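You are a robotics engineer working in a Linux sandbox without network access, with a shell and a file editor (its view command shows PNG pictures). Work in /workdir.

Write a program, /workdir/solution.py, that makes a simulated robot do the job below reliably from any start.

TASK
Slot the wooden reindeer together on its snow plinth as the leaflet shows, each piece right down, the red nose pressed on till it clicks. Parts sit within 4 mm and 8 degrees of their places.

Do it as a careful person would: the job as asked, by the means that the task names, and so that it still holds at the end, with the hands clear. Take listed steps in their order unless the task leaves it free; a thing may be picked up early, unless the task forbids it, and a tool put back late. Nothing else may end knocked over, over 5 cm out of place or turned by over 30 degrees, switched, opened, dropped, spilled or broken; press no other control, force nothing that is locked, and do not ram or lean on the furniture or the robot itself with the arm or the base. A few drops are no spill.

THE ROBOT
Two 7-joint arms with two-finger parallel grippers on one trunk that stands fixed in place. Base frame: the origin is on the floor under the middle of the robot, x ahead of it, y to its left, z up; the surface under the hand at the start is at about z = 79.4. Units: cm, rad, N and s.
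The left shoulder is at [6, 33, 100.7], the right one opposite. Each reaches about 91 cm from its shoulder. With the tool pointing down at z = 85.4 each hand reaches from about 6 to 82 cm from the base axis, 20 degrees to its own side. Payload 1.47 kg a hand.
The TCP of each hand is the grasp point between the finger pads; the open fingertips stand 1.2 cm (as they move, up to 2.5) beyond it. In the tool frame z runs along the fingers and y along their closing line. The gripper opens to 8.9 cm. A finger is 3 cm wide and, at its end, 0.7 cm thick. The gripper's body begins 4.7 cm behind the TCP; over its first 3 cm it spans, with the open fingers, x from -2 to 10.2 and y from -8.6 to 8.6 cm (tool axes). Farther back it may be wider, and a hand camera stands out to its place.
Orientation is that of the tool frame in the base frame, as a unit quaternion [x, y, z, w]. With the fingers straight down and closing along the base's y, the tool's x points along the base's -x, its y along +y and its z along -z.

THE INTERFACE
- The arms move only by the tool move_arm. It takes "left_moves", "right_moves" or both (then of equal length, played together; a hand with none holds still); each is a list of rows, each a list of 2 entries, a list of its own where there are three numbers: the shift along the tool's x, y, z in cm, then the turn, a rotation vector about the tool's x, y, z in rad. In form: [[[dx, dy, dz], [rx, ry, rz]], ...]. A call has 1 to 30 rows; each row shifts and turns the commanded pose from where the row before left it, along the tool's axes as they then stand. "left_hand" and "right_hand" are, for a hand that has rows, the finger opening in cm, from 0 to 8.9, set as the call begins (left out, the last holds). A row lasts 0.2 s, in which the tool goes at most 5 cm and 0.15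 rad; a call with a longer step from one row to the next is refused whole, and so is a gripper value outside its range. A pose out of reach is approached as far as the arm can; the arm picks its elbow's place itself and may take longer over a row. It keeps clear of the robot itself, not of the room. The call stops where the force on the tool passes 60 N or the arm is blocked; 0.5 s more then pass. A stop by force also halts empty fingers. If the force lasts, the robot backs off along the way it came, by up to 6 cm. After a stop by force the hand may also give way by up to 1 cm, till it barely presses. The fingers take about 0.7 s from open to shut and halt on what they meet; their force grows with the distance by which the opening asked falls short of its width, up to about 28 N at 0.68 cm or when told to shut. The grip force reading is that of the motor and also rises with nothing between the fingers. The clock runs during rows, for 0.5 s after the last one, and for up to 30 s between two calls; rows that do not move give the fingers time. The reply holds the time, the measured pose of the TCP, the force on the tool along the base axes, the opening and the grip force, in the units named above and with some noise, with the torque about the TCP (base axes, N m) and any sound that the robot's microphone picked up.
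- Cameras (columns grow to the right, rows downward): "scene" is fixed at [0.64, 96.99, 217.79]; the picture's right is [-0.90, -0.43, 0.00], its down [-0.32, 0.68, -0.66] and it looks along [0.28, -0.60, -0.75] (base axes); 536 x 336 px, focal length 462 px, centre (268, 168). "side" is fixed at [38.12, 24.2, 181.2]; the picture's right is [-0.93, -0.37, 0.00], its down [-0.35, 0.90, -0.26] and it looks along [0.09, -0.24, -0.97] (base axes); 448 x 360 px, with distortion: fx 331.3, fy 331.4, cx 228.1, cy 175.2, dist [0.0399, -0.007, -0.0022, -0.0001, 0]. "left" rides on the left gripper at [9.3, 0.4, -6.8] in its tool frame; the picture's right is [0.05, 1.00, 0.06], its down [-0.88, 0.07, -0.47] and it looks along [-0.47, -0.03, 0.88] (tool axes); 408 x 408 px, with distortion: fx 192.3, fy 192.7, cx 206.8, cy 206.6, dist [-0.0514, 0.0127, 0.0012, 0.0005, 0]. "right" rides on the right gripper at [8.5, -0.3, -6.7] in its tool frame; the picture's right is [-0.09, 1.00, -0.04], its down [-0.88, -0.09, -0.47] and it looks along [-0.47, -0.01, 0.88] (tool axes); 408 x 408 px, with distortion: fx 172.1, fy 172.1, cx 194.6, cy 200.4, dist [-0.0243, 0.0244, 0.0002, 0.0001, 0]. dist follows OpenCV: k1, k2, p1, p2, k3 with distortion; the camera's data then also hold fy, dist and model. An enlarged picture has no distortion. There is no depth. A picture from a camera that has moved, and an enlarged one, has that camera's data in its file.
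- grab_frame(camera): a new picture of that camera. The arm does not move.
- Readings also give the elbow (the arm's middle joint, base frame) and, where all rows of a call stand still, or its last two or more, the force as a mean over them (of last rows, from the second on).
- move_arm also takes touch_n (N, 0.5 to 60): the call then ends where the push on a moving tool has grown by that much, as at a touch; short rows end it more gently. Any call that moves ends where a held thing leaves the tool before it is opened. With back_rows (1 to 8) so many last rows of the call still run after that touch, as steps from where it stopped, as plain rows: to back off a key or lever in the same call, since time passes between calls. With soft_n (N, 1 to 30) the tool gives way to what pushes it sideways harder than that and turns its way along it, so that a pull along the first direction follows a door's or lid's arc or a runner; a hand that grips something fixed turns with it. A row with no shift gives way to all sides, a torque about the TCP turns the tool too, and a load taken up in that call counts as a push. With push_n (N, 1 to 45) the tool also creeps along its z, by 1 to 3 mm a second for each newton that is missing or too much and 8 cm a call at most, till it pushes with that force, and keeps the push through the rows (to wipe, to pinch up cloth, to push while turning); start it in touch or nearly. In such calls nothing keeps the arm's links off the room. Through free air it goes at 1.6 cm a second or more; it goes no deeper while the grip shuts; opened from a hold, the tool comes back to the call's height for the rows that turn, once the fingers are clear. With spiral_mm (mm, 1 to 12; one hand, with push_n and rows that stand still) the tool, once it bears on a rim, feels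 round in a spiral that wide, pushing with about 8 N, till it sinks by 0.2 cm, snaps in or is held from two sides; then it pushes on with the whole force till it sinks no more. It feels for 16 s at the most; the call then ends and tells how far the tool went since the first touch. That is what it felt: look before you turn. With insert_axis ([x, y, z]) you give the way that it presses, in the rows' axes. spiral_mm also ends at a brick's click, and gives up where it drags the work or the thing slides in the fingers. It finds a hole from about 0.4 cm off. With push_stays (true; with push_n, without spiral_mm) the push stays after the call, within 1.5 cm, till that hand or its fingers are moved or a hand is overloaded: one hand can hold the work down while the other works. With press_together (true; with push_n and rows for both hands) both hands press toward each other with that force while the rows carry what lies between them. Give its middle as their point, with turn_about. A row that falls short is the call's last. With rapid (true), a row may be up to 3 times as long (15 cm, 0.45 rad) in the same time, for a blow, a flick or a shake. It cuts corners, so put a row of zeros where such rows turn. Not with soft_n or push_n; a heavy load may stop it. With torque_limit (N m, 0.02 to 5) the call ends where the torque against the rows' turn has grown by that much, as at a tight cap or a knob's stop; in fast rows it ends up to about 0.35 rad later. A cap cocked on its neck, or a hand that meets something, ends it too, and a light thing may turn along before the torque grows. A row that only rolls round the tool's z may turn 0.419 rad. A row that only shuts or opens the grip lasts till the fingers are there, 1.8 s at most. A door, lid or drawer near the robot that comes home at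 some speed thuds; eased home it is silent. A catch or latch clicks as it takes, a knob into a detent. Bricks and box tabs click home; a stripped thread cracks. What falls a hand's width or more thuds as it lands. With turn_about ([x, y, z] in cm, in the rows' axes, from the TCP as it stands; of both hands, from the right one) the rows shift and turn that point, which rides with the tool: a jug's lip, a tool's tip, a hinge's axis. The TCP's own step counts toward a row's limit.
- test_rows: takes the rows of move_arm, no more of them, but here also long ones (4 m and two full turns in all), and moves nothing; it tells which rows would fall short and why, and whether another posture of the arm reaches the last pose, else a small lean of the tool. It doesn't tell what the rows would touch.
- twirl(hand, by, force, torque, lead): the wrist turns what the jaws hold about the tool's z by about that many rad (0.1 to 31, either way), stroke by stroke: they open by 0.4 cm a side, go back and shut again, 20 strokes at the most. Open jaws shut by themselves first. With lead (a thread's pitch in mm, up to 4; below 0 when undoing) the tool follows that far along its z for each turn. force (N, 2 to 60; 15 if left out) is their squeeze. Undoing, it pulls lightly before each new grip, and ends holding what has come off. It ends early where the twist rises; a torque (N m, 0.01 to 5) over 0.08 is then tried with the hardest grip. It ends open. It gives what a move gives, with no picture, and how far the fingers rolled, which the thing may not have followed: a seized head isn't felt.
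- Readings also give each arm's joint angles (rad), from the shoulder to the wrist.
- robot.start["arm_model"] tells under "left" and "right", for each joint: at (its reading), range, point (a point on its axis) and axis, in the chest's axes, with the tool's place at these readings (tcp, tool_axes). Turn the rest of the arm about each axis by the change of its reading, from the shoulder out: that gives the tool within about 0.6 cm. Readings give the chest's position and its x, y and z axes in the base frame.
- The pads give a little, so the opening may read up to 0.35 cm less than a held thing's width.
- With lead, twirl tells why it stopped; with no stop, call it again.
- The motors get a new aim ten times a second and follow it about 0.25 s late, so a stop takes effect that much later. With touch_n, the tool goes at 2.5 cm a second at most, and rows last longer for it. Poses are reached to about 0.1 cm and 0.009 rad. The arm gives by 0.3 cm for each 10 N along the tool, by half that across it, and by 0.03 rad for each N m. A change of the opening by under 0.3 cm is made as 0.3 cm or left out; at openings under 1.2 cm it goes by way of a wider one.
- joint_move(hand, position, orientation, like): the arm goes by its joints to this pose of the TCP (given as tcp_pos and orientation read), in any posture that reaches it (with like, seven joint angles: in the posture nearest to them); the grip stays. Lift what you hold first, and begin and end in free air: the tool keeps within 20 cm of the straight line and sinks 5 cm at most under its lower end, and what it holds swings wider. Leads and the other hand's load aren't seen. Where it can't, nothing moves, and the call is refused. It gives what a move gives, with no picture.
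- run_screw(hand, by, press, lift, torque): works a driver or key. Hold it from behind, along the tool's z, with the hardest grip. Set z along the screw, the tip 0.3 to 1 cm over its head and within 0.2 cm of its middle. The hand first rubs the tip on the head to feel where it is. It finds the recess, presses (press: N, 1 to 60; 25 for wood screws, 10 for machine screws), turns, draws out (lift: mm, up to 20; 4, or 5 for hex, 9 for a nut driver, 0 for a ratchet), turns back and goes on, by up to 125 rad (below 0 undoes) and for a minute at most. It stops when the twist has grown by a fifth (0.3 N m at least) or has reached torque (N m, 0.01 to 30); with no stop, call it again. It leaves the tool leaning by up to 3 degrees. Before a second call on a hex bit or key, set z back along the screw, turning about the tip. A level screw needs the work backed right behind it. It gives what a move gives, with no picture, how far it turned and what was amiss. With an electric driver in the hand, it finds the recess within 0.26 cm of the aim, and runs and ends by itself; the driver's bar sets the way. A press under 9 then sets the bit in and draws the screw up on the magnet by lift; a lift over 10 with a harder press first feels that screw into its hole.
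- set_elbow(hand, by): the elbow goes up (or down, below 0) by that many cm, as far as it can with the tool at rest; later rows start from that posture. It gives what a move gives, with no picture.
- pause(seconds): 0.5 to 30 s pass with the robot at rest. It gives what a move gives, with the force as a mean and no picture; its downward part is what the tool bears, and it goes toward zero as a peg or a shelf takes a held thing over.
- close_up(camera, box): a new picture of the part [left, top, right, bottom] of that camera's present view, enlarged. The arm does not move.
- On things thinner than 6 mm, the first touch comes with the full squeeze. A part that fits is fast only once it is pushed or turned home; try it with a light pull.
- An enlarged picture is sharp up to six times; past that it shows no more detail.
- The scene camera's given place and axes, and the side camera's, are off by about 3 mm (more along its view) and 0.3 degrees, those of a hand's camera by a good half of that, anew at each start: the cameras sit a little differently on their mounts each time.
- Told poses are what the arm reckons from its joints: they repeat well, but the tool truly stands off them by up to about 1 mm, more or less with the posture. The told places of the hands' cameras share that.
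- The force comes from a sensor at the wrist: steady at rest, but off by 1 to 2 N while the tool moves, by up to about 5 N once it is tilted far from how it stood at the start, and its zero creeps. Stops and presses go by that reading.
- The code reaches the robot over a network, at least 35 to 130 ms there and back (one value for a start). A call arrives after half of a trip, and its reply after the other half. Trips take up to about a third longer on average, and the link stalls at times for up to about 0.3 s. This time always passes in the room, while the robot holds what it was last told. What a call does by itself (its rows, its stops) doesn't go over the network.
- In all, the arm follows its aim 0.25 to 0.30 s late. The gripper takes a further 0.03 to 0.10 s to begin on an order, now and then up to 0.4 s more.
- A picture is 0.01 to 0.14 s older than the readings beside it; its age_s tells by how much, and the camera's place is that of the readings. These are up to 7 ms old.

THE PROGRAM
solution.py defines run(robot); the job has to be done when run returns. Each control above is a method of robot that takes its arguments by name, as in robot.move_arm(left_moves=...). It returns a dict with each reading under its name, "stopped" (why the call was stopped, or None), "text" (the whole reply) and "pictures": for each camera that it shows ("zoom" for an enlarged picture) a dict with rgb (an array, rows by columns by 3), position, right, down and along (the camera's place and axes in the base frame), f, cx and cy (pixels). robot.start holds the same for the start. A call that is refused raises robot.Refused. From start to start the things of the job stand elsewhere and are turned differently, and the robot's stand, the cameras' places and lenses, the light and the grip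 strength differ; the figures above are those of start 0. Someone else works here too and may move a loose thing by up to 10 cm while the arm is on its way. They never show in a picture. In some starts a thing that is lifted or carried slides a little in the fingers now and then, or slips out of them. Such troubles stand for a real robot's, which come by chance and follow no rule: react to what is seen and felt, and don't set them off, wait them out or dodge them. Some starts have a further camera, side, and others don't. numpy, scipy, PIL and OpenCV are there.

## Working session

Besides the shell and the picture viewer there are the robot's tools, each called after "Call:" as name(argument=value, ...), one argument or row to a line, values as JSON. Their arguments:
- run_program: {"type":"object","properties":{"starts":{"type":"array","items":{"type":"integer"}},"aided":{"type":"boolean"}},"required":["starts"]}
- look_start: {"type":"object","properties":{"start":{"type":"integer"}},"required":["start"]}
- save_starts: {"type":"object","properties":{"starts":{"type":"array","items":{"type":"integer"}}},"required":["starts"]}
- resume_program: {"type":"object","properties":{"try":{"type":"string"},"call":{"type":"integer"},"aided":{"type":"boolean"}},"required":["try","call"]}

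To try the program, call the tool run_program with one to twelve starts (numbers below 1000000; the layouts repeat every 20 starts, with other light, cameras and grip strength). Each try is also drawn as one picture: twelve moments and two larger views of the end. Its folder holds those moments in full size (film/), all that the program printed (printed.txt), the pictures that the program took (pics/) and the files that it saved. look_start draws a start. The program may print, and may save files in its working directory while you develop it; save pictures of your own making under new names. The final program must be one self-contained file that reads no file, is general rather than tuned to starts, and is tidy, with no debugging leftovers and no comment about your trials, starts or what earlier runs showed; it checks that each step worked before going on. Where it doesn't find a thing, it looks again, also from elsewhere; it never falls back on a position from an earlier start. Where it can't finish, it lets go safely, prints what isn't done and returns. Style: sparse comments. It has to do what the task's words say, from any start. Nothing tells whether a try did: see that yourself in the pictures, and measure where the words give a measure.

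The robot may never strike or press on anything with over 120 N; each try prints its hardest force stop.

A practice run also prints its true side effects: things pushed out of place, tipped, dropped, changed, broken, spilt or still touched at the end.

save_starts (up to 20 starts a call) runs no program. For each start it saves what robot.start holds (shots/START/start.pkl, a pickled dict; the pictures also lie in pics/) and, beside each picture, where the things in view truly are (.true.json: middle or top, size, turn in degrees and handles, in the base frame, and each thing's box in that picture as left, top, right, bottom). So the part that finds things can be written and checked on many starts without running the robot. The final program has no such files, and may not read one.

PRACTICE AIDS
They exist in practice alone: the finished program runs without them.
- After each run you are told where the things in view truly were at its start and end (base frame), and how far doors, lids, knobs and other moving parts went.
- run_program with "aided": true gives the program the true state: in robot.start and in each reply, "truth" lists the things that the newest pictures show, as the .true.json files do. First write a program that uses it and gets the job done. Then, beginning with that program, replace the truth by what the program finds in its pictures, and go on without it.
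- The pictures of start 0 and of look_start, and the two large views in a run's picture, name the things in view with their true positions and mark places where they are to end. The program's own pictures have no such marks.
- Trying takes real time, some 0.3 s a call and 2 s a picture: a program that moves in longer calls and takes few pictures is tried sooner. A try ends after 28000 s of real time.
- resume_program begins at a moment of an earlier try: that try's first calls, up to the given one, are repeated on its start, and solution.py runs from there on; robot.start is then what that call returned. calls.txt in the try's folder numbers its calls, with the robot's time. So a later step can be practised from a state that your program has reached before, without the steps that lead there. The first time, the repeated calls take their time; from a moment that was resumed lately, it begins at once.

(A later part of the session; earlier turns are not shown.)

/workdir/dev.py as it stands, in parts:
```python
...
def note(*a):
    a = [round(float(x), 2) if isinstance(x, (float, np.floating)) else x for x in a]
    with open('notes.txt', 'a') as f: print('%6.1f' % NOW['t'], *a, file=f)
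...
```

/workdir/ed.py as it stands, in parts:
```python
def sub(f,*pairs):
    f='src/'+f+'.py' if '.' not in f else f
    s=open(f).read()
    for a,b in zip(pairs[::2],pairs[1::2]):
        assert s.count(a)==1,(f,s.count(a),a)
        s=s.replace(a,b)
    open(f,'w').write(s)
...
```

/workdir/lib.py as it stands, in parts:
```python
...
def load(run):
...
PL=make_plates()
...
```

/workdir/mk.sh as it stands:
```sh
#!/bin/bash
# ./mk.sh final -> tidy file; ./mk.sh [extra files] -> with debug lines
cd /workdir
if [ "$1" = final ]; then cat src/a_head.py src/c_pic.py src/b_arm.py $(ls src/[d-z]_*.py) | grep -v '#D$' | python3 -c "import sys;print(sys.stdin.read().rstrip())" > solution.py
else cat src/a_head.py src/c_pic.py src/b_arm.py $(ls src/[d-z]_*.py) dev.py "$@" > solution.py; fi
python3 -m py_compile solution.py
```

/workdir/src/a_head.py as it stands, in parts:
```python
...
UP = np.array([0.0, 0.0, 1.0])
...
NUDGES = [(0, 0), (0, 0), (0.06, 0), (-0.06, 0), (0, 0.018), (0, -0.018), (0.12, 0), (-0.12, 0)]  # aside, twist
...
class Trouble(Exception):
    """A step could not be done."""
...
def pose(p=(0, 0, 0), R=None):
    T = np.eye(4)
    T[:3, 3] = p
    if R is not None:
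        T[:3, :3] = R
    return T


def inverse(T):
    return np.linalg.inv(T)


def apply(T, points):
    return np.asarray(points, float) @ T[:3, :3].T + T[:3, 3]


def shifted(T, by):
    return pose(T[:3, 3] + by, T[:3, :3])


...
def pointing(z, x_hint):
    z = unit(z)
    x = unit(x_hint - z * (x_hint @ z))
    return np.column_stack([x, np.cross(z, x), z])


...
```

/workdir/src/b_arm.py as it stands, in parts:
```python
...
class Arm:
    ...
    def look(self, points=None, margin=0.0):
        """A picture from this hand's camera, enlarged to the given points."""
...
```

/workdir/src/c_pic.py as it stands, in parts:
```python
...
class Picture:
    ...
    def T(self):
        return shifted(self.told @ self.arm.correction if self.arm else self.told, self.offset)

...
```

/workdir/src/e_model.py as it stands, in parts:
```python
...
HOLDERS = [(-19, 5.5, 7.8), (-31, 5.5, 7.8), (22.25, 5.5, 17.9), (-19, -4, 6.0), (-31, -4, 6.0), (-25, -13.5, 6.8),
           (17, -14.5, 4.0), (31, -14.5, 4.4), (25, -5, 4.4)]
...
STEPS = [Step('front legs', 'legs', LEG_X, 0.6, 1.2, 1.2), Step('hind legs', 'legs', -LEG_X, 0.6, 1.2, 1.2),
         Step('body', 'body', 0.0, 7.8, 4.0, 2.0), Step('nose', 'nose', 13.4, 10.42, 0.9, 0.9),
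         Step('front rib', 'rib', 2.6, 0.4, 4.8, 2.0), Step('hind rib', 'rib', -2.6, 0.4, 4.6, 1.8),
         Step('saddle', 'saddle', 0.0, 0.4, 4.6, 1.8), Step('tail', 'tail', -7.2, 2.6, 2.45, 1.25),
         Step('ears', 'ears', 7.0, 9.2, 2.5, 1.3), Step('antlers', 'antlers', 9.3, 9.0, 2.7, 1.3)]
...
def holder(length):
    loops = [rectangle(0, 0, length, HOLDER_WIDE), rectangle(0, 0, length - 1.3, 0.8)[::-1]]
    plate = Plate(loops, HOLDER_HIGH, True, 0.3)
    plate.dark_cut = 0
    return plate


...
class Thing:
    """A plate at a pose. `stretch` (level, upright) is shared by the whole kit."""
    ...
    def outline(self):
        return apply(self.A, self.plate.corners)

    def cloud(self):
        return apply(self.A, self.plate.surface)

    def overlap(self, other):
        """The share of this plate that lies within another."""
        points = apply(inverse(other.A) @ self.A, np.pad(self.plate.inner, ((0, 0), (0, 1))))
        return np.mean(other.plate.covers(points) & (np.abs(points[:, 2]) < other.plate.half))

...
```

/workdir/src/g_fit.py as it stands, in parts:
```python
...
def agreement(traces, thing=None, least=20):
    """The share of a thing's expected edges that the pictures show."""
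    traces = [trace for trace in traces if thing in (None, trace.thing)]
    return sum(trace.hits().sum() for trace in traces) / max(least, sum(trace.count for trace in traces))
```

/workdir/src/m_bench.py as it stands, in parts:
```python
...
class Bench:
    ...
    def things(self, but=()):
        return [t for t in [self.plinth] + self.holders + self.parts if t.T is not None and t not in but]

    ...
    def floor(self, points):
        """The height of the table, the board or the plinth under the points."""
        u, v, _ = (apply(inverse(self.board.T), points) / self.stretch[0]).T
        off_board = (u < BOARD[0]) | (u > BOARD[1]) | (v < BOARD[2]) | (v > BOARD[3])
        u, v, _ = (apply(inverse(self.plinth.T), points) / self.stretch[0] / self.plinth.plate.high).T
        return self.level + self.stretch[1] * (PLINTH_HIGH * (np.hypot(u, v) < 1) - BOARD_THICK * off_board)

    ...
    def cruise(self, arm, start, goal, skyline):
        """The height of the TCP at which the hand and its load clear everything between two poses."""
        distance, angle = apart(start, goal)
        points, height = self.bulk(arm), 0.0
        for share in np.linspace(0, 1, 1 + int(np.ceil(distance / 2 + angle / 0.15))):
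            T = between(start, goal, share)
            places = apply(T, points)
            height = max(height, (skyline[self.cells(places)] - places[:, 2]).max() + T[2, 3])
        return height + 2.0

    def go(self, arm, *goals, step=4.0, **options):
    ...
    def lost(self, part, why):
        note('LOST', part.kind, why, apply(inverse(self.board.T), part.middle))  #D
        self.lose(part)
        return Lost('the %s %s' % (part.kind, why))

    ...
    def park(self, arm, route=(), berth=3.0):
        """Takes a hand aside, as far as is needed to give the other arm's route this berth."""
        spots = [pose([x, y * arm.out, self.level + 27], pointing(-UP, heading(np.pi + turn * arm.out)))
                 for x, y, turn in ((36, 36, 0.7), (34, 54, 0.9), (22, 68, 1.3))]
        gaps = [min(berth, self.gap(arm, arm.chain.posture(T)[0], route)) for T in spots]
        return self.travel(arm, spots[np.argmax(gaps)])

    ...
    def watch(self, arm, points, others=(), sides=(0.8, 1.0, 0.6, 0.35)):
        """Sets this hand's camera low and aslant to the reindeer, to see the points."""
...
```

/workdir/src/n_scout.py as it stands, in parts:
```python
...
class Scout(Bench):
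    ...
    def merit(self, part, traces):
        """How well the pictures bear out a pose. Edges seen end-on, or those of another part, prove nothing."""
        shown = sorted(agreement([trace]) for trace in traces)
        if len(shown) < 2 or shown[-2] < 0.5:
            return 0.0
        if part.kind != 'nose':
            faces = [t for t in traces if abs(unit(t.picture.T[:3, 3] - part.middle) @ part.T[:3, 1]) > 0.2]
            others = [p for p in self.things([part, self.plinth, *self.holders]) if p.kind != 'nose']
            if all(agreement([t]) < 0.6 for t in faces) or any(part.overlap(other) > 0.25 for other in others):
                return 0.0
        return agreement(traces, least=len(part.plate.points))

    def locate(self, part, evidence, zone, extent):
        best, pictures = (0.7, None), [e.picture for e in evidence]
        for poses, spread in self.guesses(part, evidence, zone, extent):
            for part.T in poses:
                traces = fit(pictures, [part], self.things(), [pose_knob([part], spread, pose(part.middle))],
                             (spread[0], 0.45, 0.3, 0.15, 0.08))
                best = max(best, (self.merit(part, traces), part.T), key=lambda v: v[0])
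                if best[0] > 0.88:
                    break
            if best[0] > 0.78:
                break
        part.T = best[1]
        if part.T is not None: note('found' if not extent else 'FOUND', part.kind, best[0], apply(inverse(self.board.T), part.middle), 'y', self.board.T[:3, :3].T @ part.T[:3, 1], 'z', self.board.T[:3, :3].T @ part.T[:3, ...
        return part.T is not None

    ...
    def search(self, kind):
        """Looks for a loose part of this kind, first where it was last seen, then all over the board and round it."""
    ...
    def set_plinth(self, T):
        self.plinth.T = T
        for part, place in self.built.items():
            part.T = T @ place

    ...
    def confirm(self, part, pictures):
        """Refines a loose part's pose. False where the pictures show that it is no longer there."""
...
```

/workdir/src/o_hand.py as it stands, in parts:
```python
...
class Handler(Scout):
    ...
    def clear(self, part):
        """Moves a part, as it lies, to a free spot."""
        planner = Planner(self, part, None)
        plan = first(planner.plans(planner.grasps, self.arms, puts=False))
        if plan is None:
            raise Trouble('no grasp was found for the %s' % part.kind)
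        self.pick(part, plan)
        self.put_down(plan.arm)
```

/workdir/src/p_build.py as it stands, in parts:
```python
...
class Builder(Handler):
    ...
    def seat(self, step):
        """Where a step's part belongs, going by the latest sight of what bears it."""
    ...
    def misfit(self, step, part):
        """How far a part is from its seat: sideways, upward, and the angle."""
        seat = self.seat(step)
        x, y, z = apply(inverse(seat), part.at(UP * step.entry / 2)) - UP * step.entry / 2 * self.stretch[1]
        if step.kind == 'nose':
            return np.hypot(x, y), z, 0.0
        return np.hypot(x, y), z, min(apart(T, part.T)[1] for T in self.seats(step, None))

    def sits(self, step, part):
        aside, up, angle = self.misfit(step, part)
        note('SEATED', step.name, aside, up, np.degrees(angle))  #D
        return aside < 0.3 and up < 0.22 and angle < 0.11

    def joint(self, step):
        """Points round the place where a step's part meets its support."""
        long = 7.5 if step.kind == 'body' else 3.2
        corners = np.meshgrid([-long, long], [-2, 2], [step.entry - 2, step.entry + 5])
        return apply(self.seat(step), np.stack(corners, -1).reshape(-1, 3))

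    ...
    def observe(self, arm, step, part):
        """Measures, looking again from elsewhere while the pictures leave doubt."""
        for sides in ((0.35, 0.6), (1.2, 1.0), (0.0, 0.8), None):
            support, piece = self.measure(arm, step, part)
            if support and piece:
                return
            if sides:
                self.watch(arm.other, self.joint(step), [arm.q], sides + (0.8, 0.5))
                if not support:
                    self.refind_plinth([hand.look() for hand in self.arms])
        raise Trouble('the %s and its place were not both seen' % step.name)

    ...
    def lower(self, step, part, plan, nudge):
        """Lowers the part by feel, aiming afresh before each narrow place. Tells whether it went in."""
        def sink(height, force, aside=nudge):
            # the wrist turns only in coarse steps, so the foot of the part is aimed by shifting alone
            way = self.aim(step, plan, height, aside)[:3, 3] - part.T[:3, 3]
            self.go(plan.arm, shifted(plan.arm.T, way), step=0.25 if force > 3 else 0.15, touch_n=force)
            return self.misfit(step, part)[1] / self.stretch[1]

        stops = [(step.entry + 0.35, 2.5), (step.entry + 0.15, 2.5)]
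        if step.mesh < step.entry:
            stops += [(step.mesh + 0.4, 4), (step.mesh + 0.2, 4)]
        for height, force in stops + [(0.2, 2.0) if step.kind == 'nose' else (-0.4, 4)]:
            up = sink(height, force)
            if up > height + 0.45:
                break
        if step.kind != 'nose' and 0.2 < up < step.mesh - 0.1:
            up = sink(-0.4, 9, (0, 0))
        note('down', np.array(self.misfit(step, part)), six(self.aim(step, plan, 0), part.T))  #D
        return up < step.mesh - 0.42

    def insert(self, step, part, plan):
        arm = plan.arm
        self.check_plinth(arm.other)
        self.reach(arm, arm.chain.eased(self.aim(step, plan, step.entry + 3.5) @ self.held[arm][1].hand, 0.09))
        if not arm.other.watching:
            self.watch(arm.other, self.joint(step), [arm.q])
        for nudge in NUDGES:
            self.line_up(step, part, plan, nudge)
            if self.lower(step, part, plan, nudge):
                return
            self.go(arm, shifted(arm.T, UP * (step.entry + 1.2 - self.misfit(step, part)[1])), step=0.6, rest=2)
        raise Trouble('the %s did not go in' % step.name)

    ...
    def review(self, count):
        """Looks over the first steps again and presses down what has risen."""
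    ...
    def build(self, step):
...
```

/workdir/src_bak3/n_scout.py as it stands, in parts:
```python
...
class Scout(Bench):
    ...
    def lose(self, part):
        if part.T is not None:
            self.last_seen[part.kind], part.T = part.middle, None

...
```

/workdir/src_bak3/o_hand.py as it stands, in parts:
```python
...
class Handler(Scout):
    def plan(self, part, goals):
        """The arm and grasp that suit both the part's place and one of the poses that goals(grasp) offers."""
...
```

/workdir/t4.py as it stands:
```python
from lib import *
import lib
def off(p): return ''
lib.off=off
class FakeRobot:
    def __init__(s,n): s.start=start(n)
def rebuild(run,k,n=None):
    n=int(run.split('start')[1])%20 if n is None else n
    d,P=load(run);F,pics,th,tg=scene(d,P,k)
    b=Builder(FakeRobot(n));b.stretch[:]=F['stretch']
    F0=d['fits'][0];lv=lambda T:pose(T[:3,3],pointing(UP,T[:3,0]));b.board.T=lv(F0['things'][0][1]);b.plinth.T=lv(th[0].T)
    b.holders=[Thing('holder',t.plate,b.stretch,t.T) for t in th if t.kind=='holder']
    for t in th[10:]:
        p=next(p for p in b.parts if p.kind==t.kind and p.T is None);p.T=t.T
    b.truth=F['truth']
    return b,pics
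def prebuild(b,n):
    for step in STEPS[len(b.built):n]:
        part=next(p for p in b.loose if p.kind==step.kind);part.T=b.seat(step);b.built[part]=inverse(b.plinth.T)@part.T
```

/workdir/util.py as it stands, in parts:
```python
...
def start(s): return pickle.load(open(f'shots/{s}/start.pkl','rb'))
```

View /workdir/v/a.png

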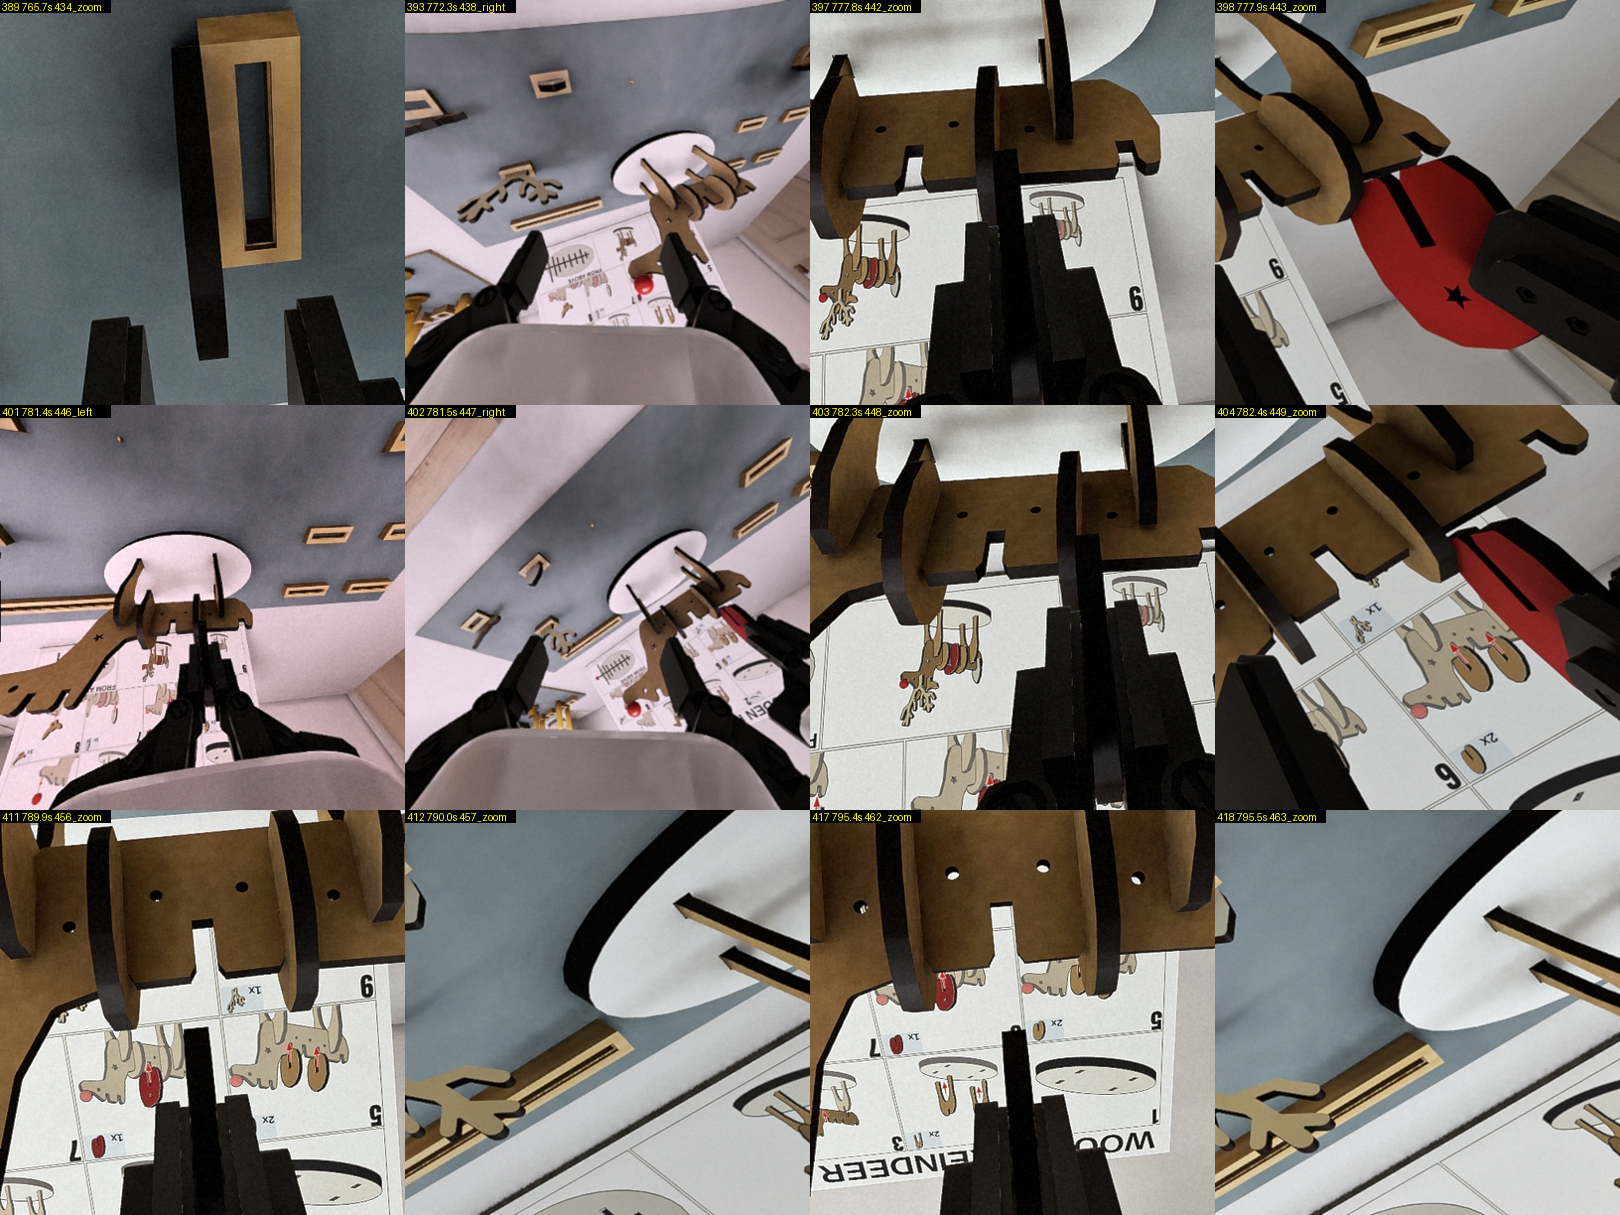

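```bash
cd /workdir && rm -rf src_bak7 && cp -r src src_bak7 && python3 - <<'E'
import glob,re,numpy as np
from collections import defaultdict
D=defaultdict(list)
for f in sorted(glob.glob('runs/04*/notes.txt')):
    kind=None;touch=0
    for l in open(f):
        w=l.split()
        if len(w)>2 and w[1]=='pick': kind=w[2]
        if 'piece' in l: touch=0
        if 'touch' in l: touch+=1
        if len(w)>1 and w[1]=='down':
            v=[float(x) for x in re.findall(r'-?\d+\.\d*',l.split('down')[1])]
            D[kind].append((v[1],touch,f.split('/')[1],w[0]))
for k,v in D.items():
    u=np.array([x[0] for x in v]);print(k,len(v),np.percentile(u,[0,2,10,50,90,98,100]).round(2),np.bincount([x[1] for x in v]), [x for x in v if k!='nose' and (abs(x[0])>0.2 or x[1]!=1)][:8])
E
```

```text
legs 80 [-0.05 -0.03  0.    0.03  1.21  1.26  1.27] [ 0 80] [(1.21, 1, '040_start128', '115.1'), (1.19, 1, '040_start128', '122.2'), (1.17, 1, '040_start146', '163.9'), (1.24, 1, '040_start149', '120.1'), (1.26, 1, '040_start149', '176.3'), (1.06, 1, '041_start151', '107.5'), (1.26, 1, '041_start156', '108.0'), (1.27, 1, '041_start156', '152.6')]
body 31 [-0.02 -0.01  0.01  0.04  0.08  0.99  1.53] [ 0 29  2] [(1.53, 2, '040_start128', '223.1'), (0.63, 2, '042_start166', '210.2')]
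nose 39 [0.12 0.12 0.15 0.19 0.85 0.89 0.9 ] [31  8] []
rib 62 [-0.1  -0.09 -0.06 -0.01  0.01  0.03  0.03] [ 2 60] [(-0.01, 0, '042_start162', '350.1'), (0.0, 0, '045_start209', '560.4')]
saddle 31 [-0.08 -0.07 -0.06 -0.03  0.02  0.04  0.04] [ 1 30] [(-0.05, 0, '041_start154', '616.5')]
tail 31 [-0.19 -0.19 -0.18 -0.15 -0.1   0.    0.11] [22  9] [(-0.18, 0, '040_start128', '519.1'), (-0.17, 0, '040_start135', '469.3'), (-0.07, 0, '040_start142', '578.3'), (-0.19, 0, '040_start145', '473.7'), (-0.12, 0, '040_start146', '496.3'), (-0.1, 0, '041_start147', '511.4'), (-0.16, 0, '041_start148', '733.9'), (-0.14, 0, '041_start151', '496.0')]
ears 31 [-0.07 -0.05 -0.03  0.01  0.04  0.06  0.07] [ 1 30] [(-0.07, 0, '041_start147', '564.3')]
antlers 31 [-0.33 -0.19 -0.08 -0.04 -0.01  0.01  0.02] [ 4 27] [(-0.33, 0, '040_start145', '573.9'), (-0.08, 0, '041_start151', '563.9'), (-0.05, 0, '041_start160', '621.8'), (-0.04, 0, '042_start163', '910.3')]
```

```bash
cd /workdir && python3 - <<'E'
import glob,re,numpy as np
from collections import defaultdict
D=defaultdict(list)
for f in sorted(glob.glob('runs/04*/notes.txt')):
    for l in open(f):
        w=l.split()
        if len(w)>1 and w[1]=='SEATED': D[' '.join(w[2:-3])].append([float(x) for x in w[-3:]])
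for k,v in D.items(): v=np.array(v);print(k,len(v),*[np.percentile(v[:,i],[0,50,100]).round(2) for i in range(3)])
E
cat > e1.py <<'E'
from ed import *
sub('src/m_bench.py','''        return height + 2.0
''','''        return height + (4.0 if arm in self.held else 2.0)  # a load may come to hang lower
''')
sub('src/p_build.py','''        """Measures, looking again from elsewhere while the pictures leave doubt."""
''','''        """Measures, looking again from elsewhere while the pictures leave doubt."""
        if not arm.other.watching:
            self.watch(arm.other, self.joint(step), [arm.q])
''','''        if not arm.other.watching:
            self.watch(arm.other, self.joint(step), [arm.q])
        for nudge in NUDGES:''','''        for nudge in NUDGES:''',
'''            up = sink(-0.4, 9, (0, 0))
''','''            sink(-0.4, 9, (0, 0))
            # under that push it may have given way in the fingers
            self.observe(plan.arm, step, part)
''','''        return up < step.mesh - 0.42
''','''        aside, up, angle = self.misfit(step, part)
        return up < step.mesh - 0.42 and aside < 0.6 and angle < 0.25
''')
sub('src/o_hand.py','''            raise Trouble('no grasp was found for the %s' % part.kind)
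''','''            raise self.lost(part, 'could not be grasped')
''')
E
python3 e1.py; cat ed.py
```

```text
front legs 71 [0.   0.04 0.17] [0.   0.05 0.12] [0.03 0.15 1.35]
hind legs 71 [0.01 0.03 0.16] [0.   0.04 0.1 ] [0.02 0.2  2.09]
body 71 [0.01 0.04 0.1 ] [-0.01  0.04  0.08] [0.1  0.36 1.3 ]
nose 62 [0.01 0.04 0.15] [0.02 0.04 0.06] [0. 0. 0.]
front rib 62 [0.   0.03 0.11] [-0.06 -0.01  0.05] [0.17 0.54 0.95]
hind rib 62 [0.   0.03 0.14] [-0.02  0.    0.03] [0.13 0.58 1.37]
saddle 62 [0.   0.02 0.11] [-0.06 -0.01  0.02] [0.38 0.92 1.42]
tail 62 [0.   0.02 0.06] [-0.12 -0.06 -0.02] [0.21 0.74 1.15]
ears 62 [0.   0.04 0.08] [-0.01  0.02  0.07] [0.06 0.4  0.97]
antlers 62 [0.01 0.04 0.15] [-0.03  0.01  0.09] [0.03 0.34 0.69]
def sub(f,*pairs):
    f='src/'+f+'.py' if '.' not in f else f
    s=open(f).read()
    for a,b in zip(pairs[::2],pairs[1::2]):
        assert s.count(a)==1,(f,s.count(a),a)
        s=s.replace(a,b)
    open(f,'w').write(s)
def span(f,a,b,new):
    f='src/'+f+'.py' if '.' not in f else f
    s=open(f).read();i=s.index(a);j=s.index(b,i+1) if b else len(s)
    open(f,'w').write(s[:i]+new+s[j:])
```

```bash
cd /workdir && export OMP_NUM_THREADS=1 OPENBLAS_NUM_THREADS=1; cat > t12.py <<'E'
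from t4 import *
def measures(b,part):
    c=part.cloud();d=b.floor(c)-c[:,2]
    return np.mean(d>0.3), np.mean(d>0.45), d.max(), max(part.overlap(h) for h in b.holders)
rows=[]
b=Builder(FakeRobot(0))
for f in sorted(glob.glob('runs/0[34]*/log.pkl')):
    try: d=pickle.load(open(f,'rb'))
    except Exception as e: continue
    if not d['fits']: continue
    F0=d['fits'][0]
    if F0['tag']!='survey': continue
    for k,F in enumerate(d['fits']):
        if F['tag'] not in('search',): continue
        st=F['stretch'].copy();hs=iter(HOLDERS)
        th=[Thing(kind,holder(next(hs)[2]) if kind=='holder' else PL[kind],st,T.copy()) for kind,T,_ in F['things']]
        b.stretch[:]=st;b.board.T=F0['things'][0][1];b.plinth.T=th[0].T;b.holders=[t for t in th if t.kind=='holder']
        for t,x in zip(th,F['things']):
            if x[2] and t.kind not in('nose','holder','plinth'):
                m=measures(b,t)
                if m[0]>0.02 or m[3]>0.05: rows.append((f.split('/')[1],t.kind,*np.round(m,2)))
for r in sorted(set(rows)): print(*r)
s=pickle.load(open('v/s209.pkl','rb'));b.stretch[:]=s['stretch'];b.board.T=s['board'];b.plinth.T=s['plinth']
b.holders=[Thing('holder',holder(h[2]),b.stretch,T) for h,T in zip(HOLDERS,s['holders'])]
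e=next(p for p in b.parts if p.kind=='ears');y,z=np.array([-0.001,0.774,0.633]),np.array([0.069,-0.631,0.773])
e.T=b.board.T@pose(R=pointing(z,np.cross(y,z)));e.T=shifted(e.T,apply(b.board.T,[21.487,6.473,0.736])-e.middle);print('false',measures(b,e))
E
python3 t12.py
```

```text
031_start111 tail 0.0 0.0 0.13 0.09
034_start0 rib 0.0 0.0 0.03 0.13
034_start0 rib 0.0 0.0 0.06 0.19
037_start14 antlers 0.0 0.0 0.08 0.1
false (np.float64(0.14285714285714285), np.float64(0.10504201680672269), np.float64(0.9173094772284571), np.float64(0.4392523364485981))
```

```bash
cd /workdir && cat > e1.py <<'E'
from ed import *
sub('src/n_scout.py','''            others = [p for p in self.things([part, self.plinth, *self.holders]) if p.kind != 'nose']
            if all(agreement([t]) < 0.6 for t in faces) or any(part.overlap(other) > 0.25 for other in others):
''','''            sunk = sum(part.overlap(other) for other in [self.board, *self.things([part])] if other.kind != 'nose')
            if all(agreement([t]) < 0.6 for t in faces) or sunk > 0.3:
''','''or those of another part, prove nothing''','''or those of another thing, prove nothing''',
'''                best = max(best, (self.merit(part, traces), part.T), key=lambda v: v[0])
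                if best[0] > 0.88:
                    break
''','''                match = (self.merit(part, traces), part.T)
                if match[0] > 0.88:
                    best = match
                    break
                # a middling match has to hold up in an enlarged picture
                if match[0] > best[0] + 0.01 and self.confirm(part, [pictures[-1].arm.look(part.outline(), 1.0)]):
                    best = match
''')
E
python3 e1.py; python3 - <<'E'
import pickle,numpy as np
s=pickle.load(open('/workdir/v/s209.pkl','rb'))
S={k:np.round(np.array(v),6).tolist() for k,v in s.items()}
open('/workdir/x209.py','w').write('S=%r\n'%S+'''
def _run(robot):
    b=Builder(robot);b.stretch[:]=S['stretch'];b.board.T=np.array(S['board']);b.plinth.T=np.array(S['plinth'])
    b.holders=[Thing('holder',holder(h[2]),b.stretch,np.array(T)) for h,T in zip(HOLDERS,S['holders'])]
    for p,T in zip(b.parts,S['parts']): p.T=np.array(T)
    for a,T in zip(b.arms,S['corr']): a.correction=np.array(T)
    for step in STEPS[:8]:
        part=next(p for p in b.loose if p.kind==step.kind);part.T=b.seat(step);b.built[part]=inverse(b.plinth.T)@part.T
    b.set_plinth(shifted(b.plinth.T,[2.4,-2.4,0]))
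    e=next(p for p in b.parts if p.kind=='ears');e.T=shifted(e.T,6*UP);b.lose(e)
    b.review(3)
    b.search('ears');T=e.T
    y,z=np.array([-0.001,0.774,0.633]),np.array([0.069,-0.631,0.773])
    e.T=b.board.T@pose(R=pointing(z,np.cross(y,z)));e.T=shifted(e.T,apply(b.board.T,[21.487,6.473,0.736])-e.middle)
    note('false pose',b.confirm(e,[b.right.look(e.outline(),1.0)]));e.T=T
    note('true pose',b.confirm(e,[b.right.look(e.outline(),1.0)]));e.T=T
    for step in STEPS[8:]: b.build(step)
    b.review(10);print('built')
    for arm in b.arms: b.park(arm)
''')
E
./mk.sh x209.py
```

```text
(no output)
```

Call:
resume_program(
  try="044_start209",
  call=552,
  aided=true,
)

```text
start 209: the program ran to its end; ended at 1036 s after 0 calls; force stops 0; side effects: deer saddle on the floor; deer ears was dropped, not set down; picture: runs/047_start209/film.png
truly, at the start (base frame, cm): pair of legs middle [61.2, 32.5, 85.7], turned 105.0 degrees; pair of legs middle [65.3, 23.5, 85.7], turned -15.0 degrees; reindeer rib middle [51.3, 30.8, 82.7], turned 95.0 degrees; reindeer rib middle [56.4, 19.3, 82.7], turned 104.0 degrees; red saddle middle [46.7, 22.7, 83.0], turned 103.0 degrees; white tail middle [54.6, -20.4, 82.6], turned 104.0 degrees; pair of ears middle [59.4, -33.3, 81.6], turned 110.0 degrees; pair of antlers middle [66.4, -26.3, 84.6], turned 102.0 degrees; reindeer body middle [77.3, -24.0, 85.7], turned -76.0 degrees; red nose middle [53.3, -14.5, 80.7], turned -75.0 degrees; reindeer board middle [60.9, -1.4, 80.0], turned -76.0 degrees; snow plinth middle [65.3, 0.7, 80.7], turned -76.0 degrees
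truly, at the end (base frame, cm): pair of legs middle [66.5, 3.7, 86.3], turned -166.0 degrees; pair of legs middle [69.2, -7.0, 86.3], turned 14.0 degrees; reindeer rib middle [67.2, 1.1, 91.6], turned 15.0 degrees; reindeer rib middle [68.5, -4.3, 91.6], turned -166.0 degrees; red saddle middle [61.0, 43.4, 3.7], turned 64.0 degrees; white tail middle [46.9, 5.9, 80.1], turned -74.0 degrees; pair of ears middle [70.1, -38.1, 80.1], turned -31.0 degrees; pair of antlers middle [66.5, -26.3, 84.6], turned 103.0 degrees; reindeer body middle [68.6, -4.6, 94.1], turned -76.0 degrees; red nose middle [71.3, -15.5, 99.6], turned -120.0 degrees; reindeer board middle [61.0, -1.4, 80.0], turned -76.0 degrees; snow plinth middle [67.8, -1.6, 80.7], turned -76.0 degrees; reindeer leaflet middle [94.8, -4.7, 93.2], turned -73.0 degrees
KeyError: 'left'
```

```bash
cd /workdir && python3 - <<'E'
from ed import *
sub('x209.py',"    b=Builder(robot);","    robot.start['pictures']={s:robot.grab_frame(camera=s)['pictures'][s] for s in('left','right')}\n    b=Builder(robot);",
"STEPS[:8]","STEPS[:7]","STEPS[8:]","STEPS[7:]","    b.review(3)\n","    e=next(p for p in b.parts if p.kind=='tail');e.T=b.seat(STEPS[7]);b.lose(e);e=next(p for p in b.parts if p.kind=='ears')\n    b.review(3)\n")
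E
./mk.sh x209.py
```

```text
(no output)
```

Call:
resume_program(
  try="044_start209",
  call=552,
  aided=true,
)

```text
start 209: the program ran to its end; ended at 1434 s after 231 calls; force stops 0; side effects: deer saddle on the floor; picture: runs/048_start209/film.png
truly, at the start (base frame, cm): pair of legs middle [61.2, 32.5, 85.7], turned 105.0 degrees; pair of legs middle [65.3, 23.5, 85.7], turned -15.0 degrees; reindeer rib middle [51.3, 30.8, 82.7], turned 95.0 degrees; reindeer rib middle [56.4, 19.3, 82.7], turned 104.0 degrees; red saddle middle [46.7, 22.7, 83.0], turned 103.0 degrees; white tail middle [54.6, -20.4, 82.6], turned 104.0 degrees; pair of ears middle [59.4, -33.3, 81.6], turned 110.0 degrees; pair of antlers middle [66.4, -26.3, 84.6], turned 102.0 degrees; reindeer body middle [77.3, -24.0, 85.7], turned -76.0 degrees; red nose middle [53.3, -14.5, 80.7], turned -75.0 degrees; reindeer board middle [60.9, -1.4, 80.0], turned -76.0 degrees; snow plinth middle [65.3, 0.7, 80.7], turned -76.0 degrees
truly, at the end (base frame, cm): pair of legs middle [66.5, 3.7, 86.3], turned -166.0 degrees; pair of legs middle [69.2, -7.0, 86.3], turned 14.0 degrees; reindeer rib middle [67.2, 1.0, 91.6], turned 15.0 degrees; reindeer rib middle [68.5, -4.3, 91.6], turned -166.0 degrees; white tail middle [65.9, 5.8, 93.6], turned -166.0 degrees; pair of ears middle [69.7, -8.9, 99.3], turned -166.0 degrees; pair of antlers middle [70.3, -11.3, 102.1], turned 14.0 degrees; reindeer body middle [68.6, -4.7, 94.1], turned -76.0 degrees; red nose middle [71.4, -15.5, 99.6], turned -120.0 degrees
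built
```

```bash
cd /workdir && grep -E "FOUND|confirm|pose|search|TROUBLE|LOST|SEATED|passing|pick|END" runs/048_start209/notes.txt | cut -c1-190 | head -60
```

```text
1039.6 SEATED front legs 0.03 0.05 0.15
1039.6 SEATED hind legs 0.05 0.05 0.12
1039.6 SEATED body 0.08 0.05 0.71
1062.9 confirm antlers #6 0.94 [392, 487, 485] [-0.03  0.1   0.03 -0.19  0.05  0.15]
1062.9 FOUND ears 0.95 [38.85 -4.45  0.31] y [ 0.03 -0.02  1.  ] z [ 0.71 -0.7  -0.03] ('true', array([ 0.06,  0.06, -0.02]), 90)
1062.9 search ears [ 17.86  41.86 -24.94  -0.94] #7 cpu 34 s, 220 MB
1062.9 confirm ears #8 0.35 [107] [-0.06 -0.05  0.03  0.12 -0.05 -0.04]
1062.9 false pose False
1062.9 confirm ears #9 0.97 [200] [-0.01  0.    0.01  0.03 -0.03  0.08]
1062.9 true pose True
1103.2 confirm antlers #10 0.0 [] [ 0.  0. -0. -0. -0. -0.]
1103.2 confirm ears #11 0.0 [] [-0. -0.  0.  0.  0. -0.]
1103.2 FOUND tail 0.93 [ -9.34 -16.53   0.26] y [0.02 0.01 1.  ] z [-0.04  1.   -0.01] ('true', array([ 0.09,  0.01, -0.07]), 90)
1103.2 search tail [-16.46   7.54 -10.33  13.67] #12 cpu 39 s, 228 MB
1103.2 passing 3.39 2
1103.2 pick tail left edges 1.78 tip [ 0.   -0.27  1.2 ] [1. 0. 0.] [ 0. -1.  0.] z [-0.  0. -1.]
1115.2 confirm tail #13 0.93 [106] [ 0.03 -0.01 -0.14 -0.57 -0.38 -0.01]
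1150.9 confirm plinth #16 0.96 [324] [ 0.06 -0.04  0.    0.09 -0.11  0.24]
1177.8 SEATED tail 0.01 -0.06 0.17
1177.8 passing 4.19 2
1177.8 pick ears right edges 1.71 tip [ 0.04 -0.25  1.34] [0. 0. 1.] [ 0. -1.  0.] z [ 0.01  0.03 -1.  ]
1192.2 confirm ears #23 0.94 [181] [ 0.07 -0.03  0.11 -0.14 -0.72  0.2 ]
1222.9 confirm plinth #26 0.99 [311] [-0.07 -0.04 -0.01  0.05  0.04  0.11]
1253.7 SEATED ears 0.03 0.02 0.48
1257.8 pick antlers right faces 1.31 tip [2.29 0.   6.29] [0. 1. 0.] [-0.25  0.   -0.97] z [-0.05  0.24 -0.97]
1267.3 confirm antlers #33 0.82 [234] [-0.    0.07 -0.01  0.15  0.03 -0.07]
1273.8 confirm plinth #34 0.99 [369] [ 0.   -0.05  0.01  0.2  -0.03  0.25]
1275.3    ! right move_arm [-0.3 -0.9 -0.3] stopped in row 4 (right hand): the held thing left the tool; the commanded pose is now the measured one
1275.3 LOST antlers slipped out of the fingers [26.63 -5.16 16.26]
1275.3 TROUBLE the antlers slipped out of the fingers
1287.5 SEATED front legs 0.01 0.06 0.09
1287.5 SEATED hind legs 0.05 0.07 0.14
1287.5 SEATED body 0.07 0.05 0.49
1311.0 confirm antlers #41 0.97 [553] [ 0.02  0.    0.    0.07 -0.05 -0.09]
1311.0 FOUND antlers 0.87 [23.65 -5.14  4.  ] y [-0.    1.   -0.01] z [-0.83  0.01  0.56] ('true', array([-0.02,  0.06, -0.03]), 56)
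1311.0 search antlers [ 13.08  37.08 -16.86   7.14] #42 cpu 102 s, 266 MB
1351.2 pick antlers right faces 2.51 tip [1.21 0.   7.68] [0. 1. 0.] [-0.72  0.   -0.7 ] z [ 0.03 -0.17 -0.99]
1360.4 confirm antlers #43 0.83 [230] [ 0.01  0.03 -0.04  0.13 -0.03 -0.04]
1366.8 confirm plinth #44 0.99 [359] [ 0.06 -0.02  0.    0.18 -0.06  0.08]
1388.4 SEATED antlers 0.04 0.02 0.31
1400.5 SEATED front legs 0.01 0.05 0.16
1400.5 SEATED hind legs 0.02 0.06 0.1
1400.5 SEATED body 0.07 0.06 0.43
1400.5 SEATED nose 0.05 0.03 0.0
1400.5 SEATED front rib 0.01 -0.01 0.17
1400.5 SEATED hind rib 0.02 0.01 0.65
1400.5 SEATED tail 0.06 -0.05 0.86
1400.5 SEATED ears 0.04 0.03 0.1
1400.5 SEATED antlers 0.05 0.0 0.31
1433.8 END cpu 125 s, 266 MB
```

```bash
cd /workdir && ./mk.sh && diff -r src src_bak7 | head -80
```

```text
diff -r src/m_bench.py src_bak7/m_bench.py
86c86
<         return height + (4.0 if arm in self.held else 2.0)  # a load may come to hang lower
---
>         return height + 2.0
diff -r src/n_scout.py src_bak7/n_scout.py
88c88
<         """How well the pictures bear out a pose. Edges seen end-on, or those of another thing, prove nothing."""
---
>         """How well the pictures bear out a pose. Edges seen end-on, or those of another part, prove nothing."""
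94,95c94,95
<             sunk = sum(part.overlap(other) for other in [self.board, *self.things([part])] if other.kind != 'nose')
<             if all(agreement([t]) < 0.6 for t in faces) or sunk > 0.3:
---
>             others = [p for p in self.things([part, self.plinth, *self.holders]) if p.kind != 'nose']
>             if all(agreement([t]) < 0.6 for t in faces) or any(part.overlap(other) > 0.25 for other in others):
105,107c105,106
<                 match = (self.merit(part, traces), part.T)
<                 if match[0] > 0.88:
<                     best = match
---
>                 best = max(best, (self.merit(part, traces), part.T), key=lambda v: v[0])
>                 if best[0] > 0.88:
109,111d107
<                 # a middling match has to hold up in an enlarged picture
<                 if match[0] > best[0] + 0.01 and self.confirm(part, [pictures[-1].arm.look(part.outline(), 1.0)]):
<                     best = match
diff -r src/o_hand.py src_bak7/o_hand.py
326c326
<             raise self.lost(part, 'could not be grasped')
---
>             raise Trouble('no grasp was found for the %s' % part.kind)
diff -r src/p_build.py src_bak7/p_build.py
70,71d69
<         if not arm.other.watching:
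<             self.watch(arm.other, self.joint(step), [arm.q])
122,124c120
<             sink(-0.4, 9, (0, 0))
<             # under that push it may have given way in the fingers
<             self.observe(plan.arm, step, part)
---
>             up = sink(-0.4, 9, (0, 0))
126,127c122
<         aside, up, angle = self.misfit(step, part)
<         return up < step.mesh - 0.42 and aside < 0.6 and angle < 0.25
---
>         return up < step.mesh - 0.42
132a128,129
>         if not arm.other.watching:
>             self.watch(arm.other, self.joint(step), [arm.q])
```

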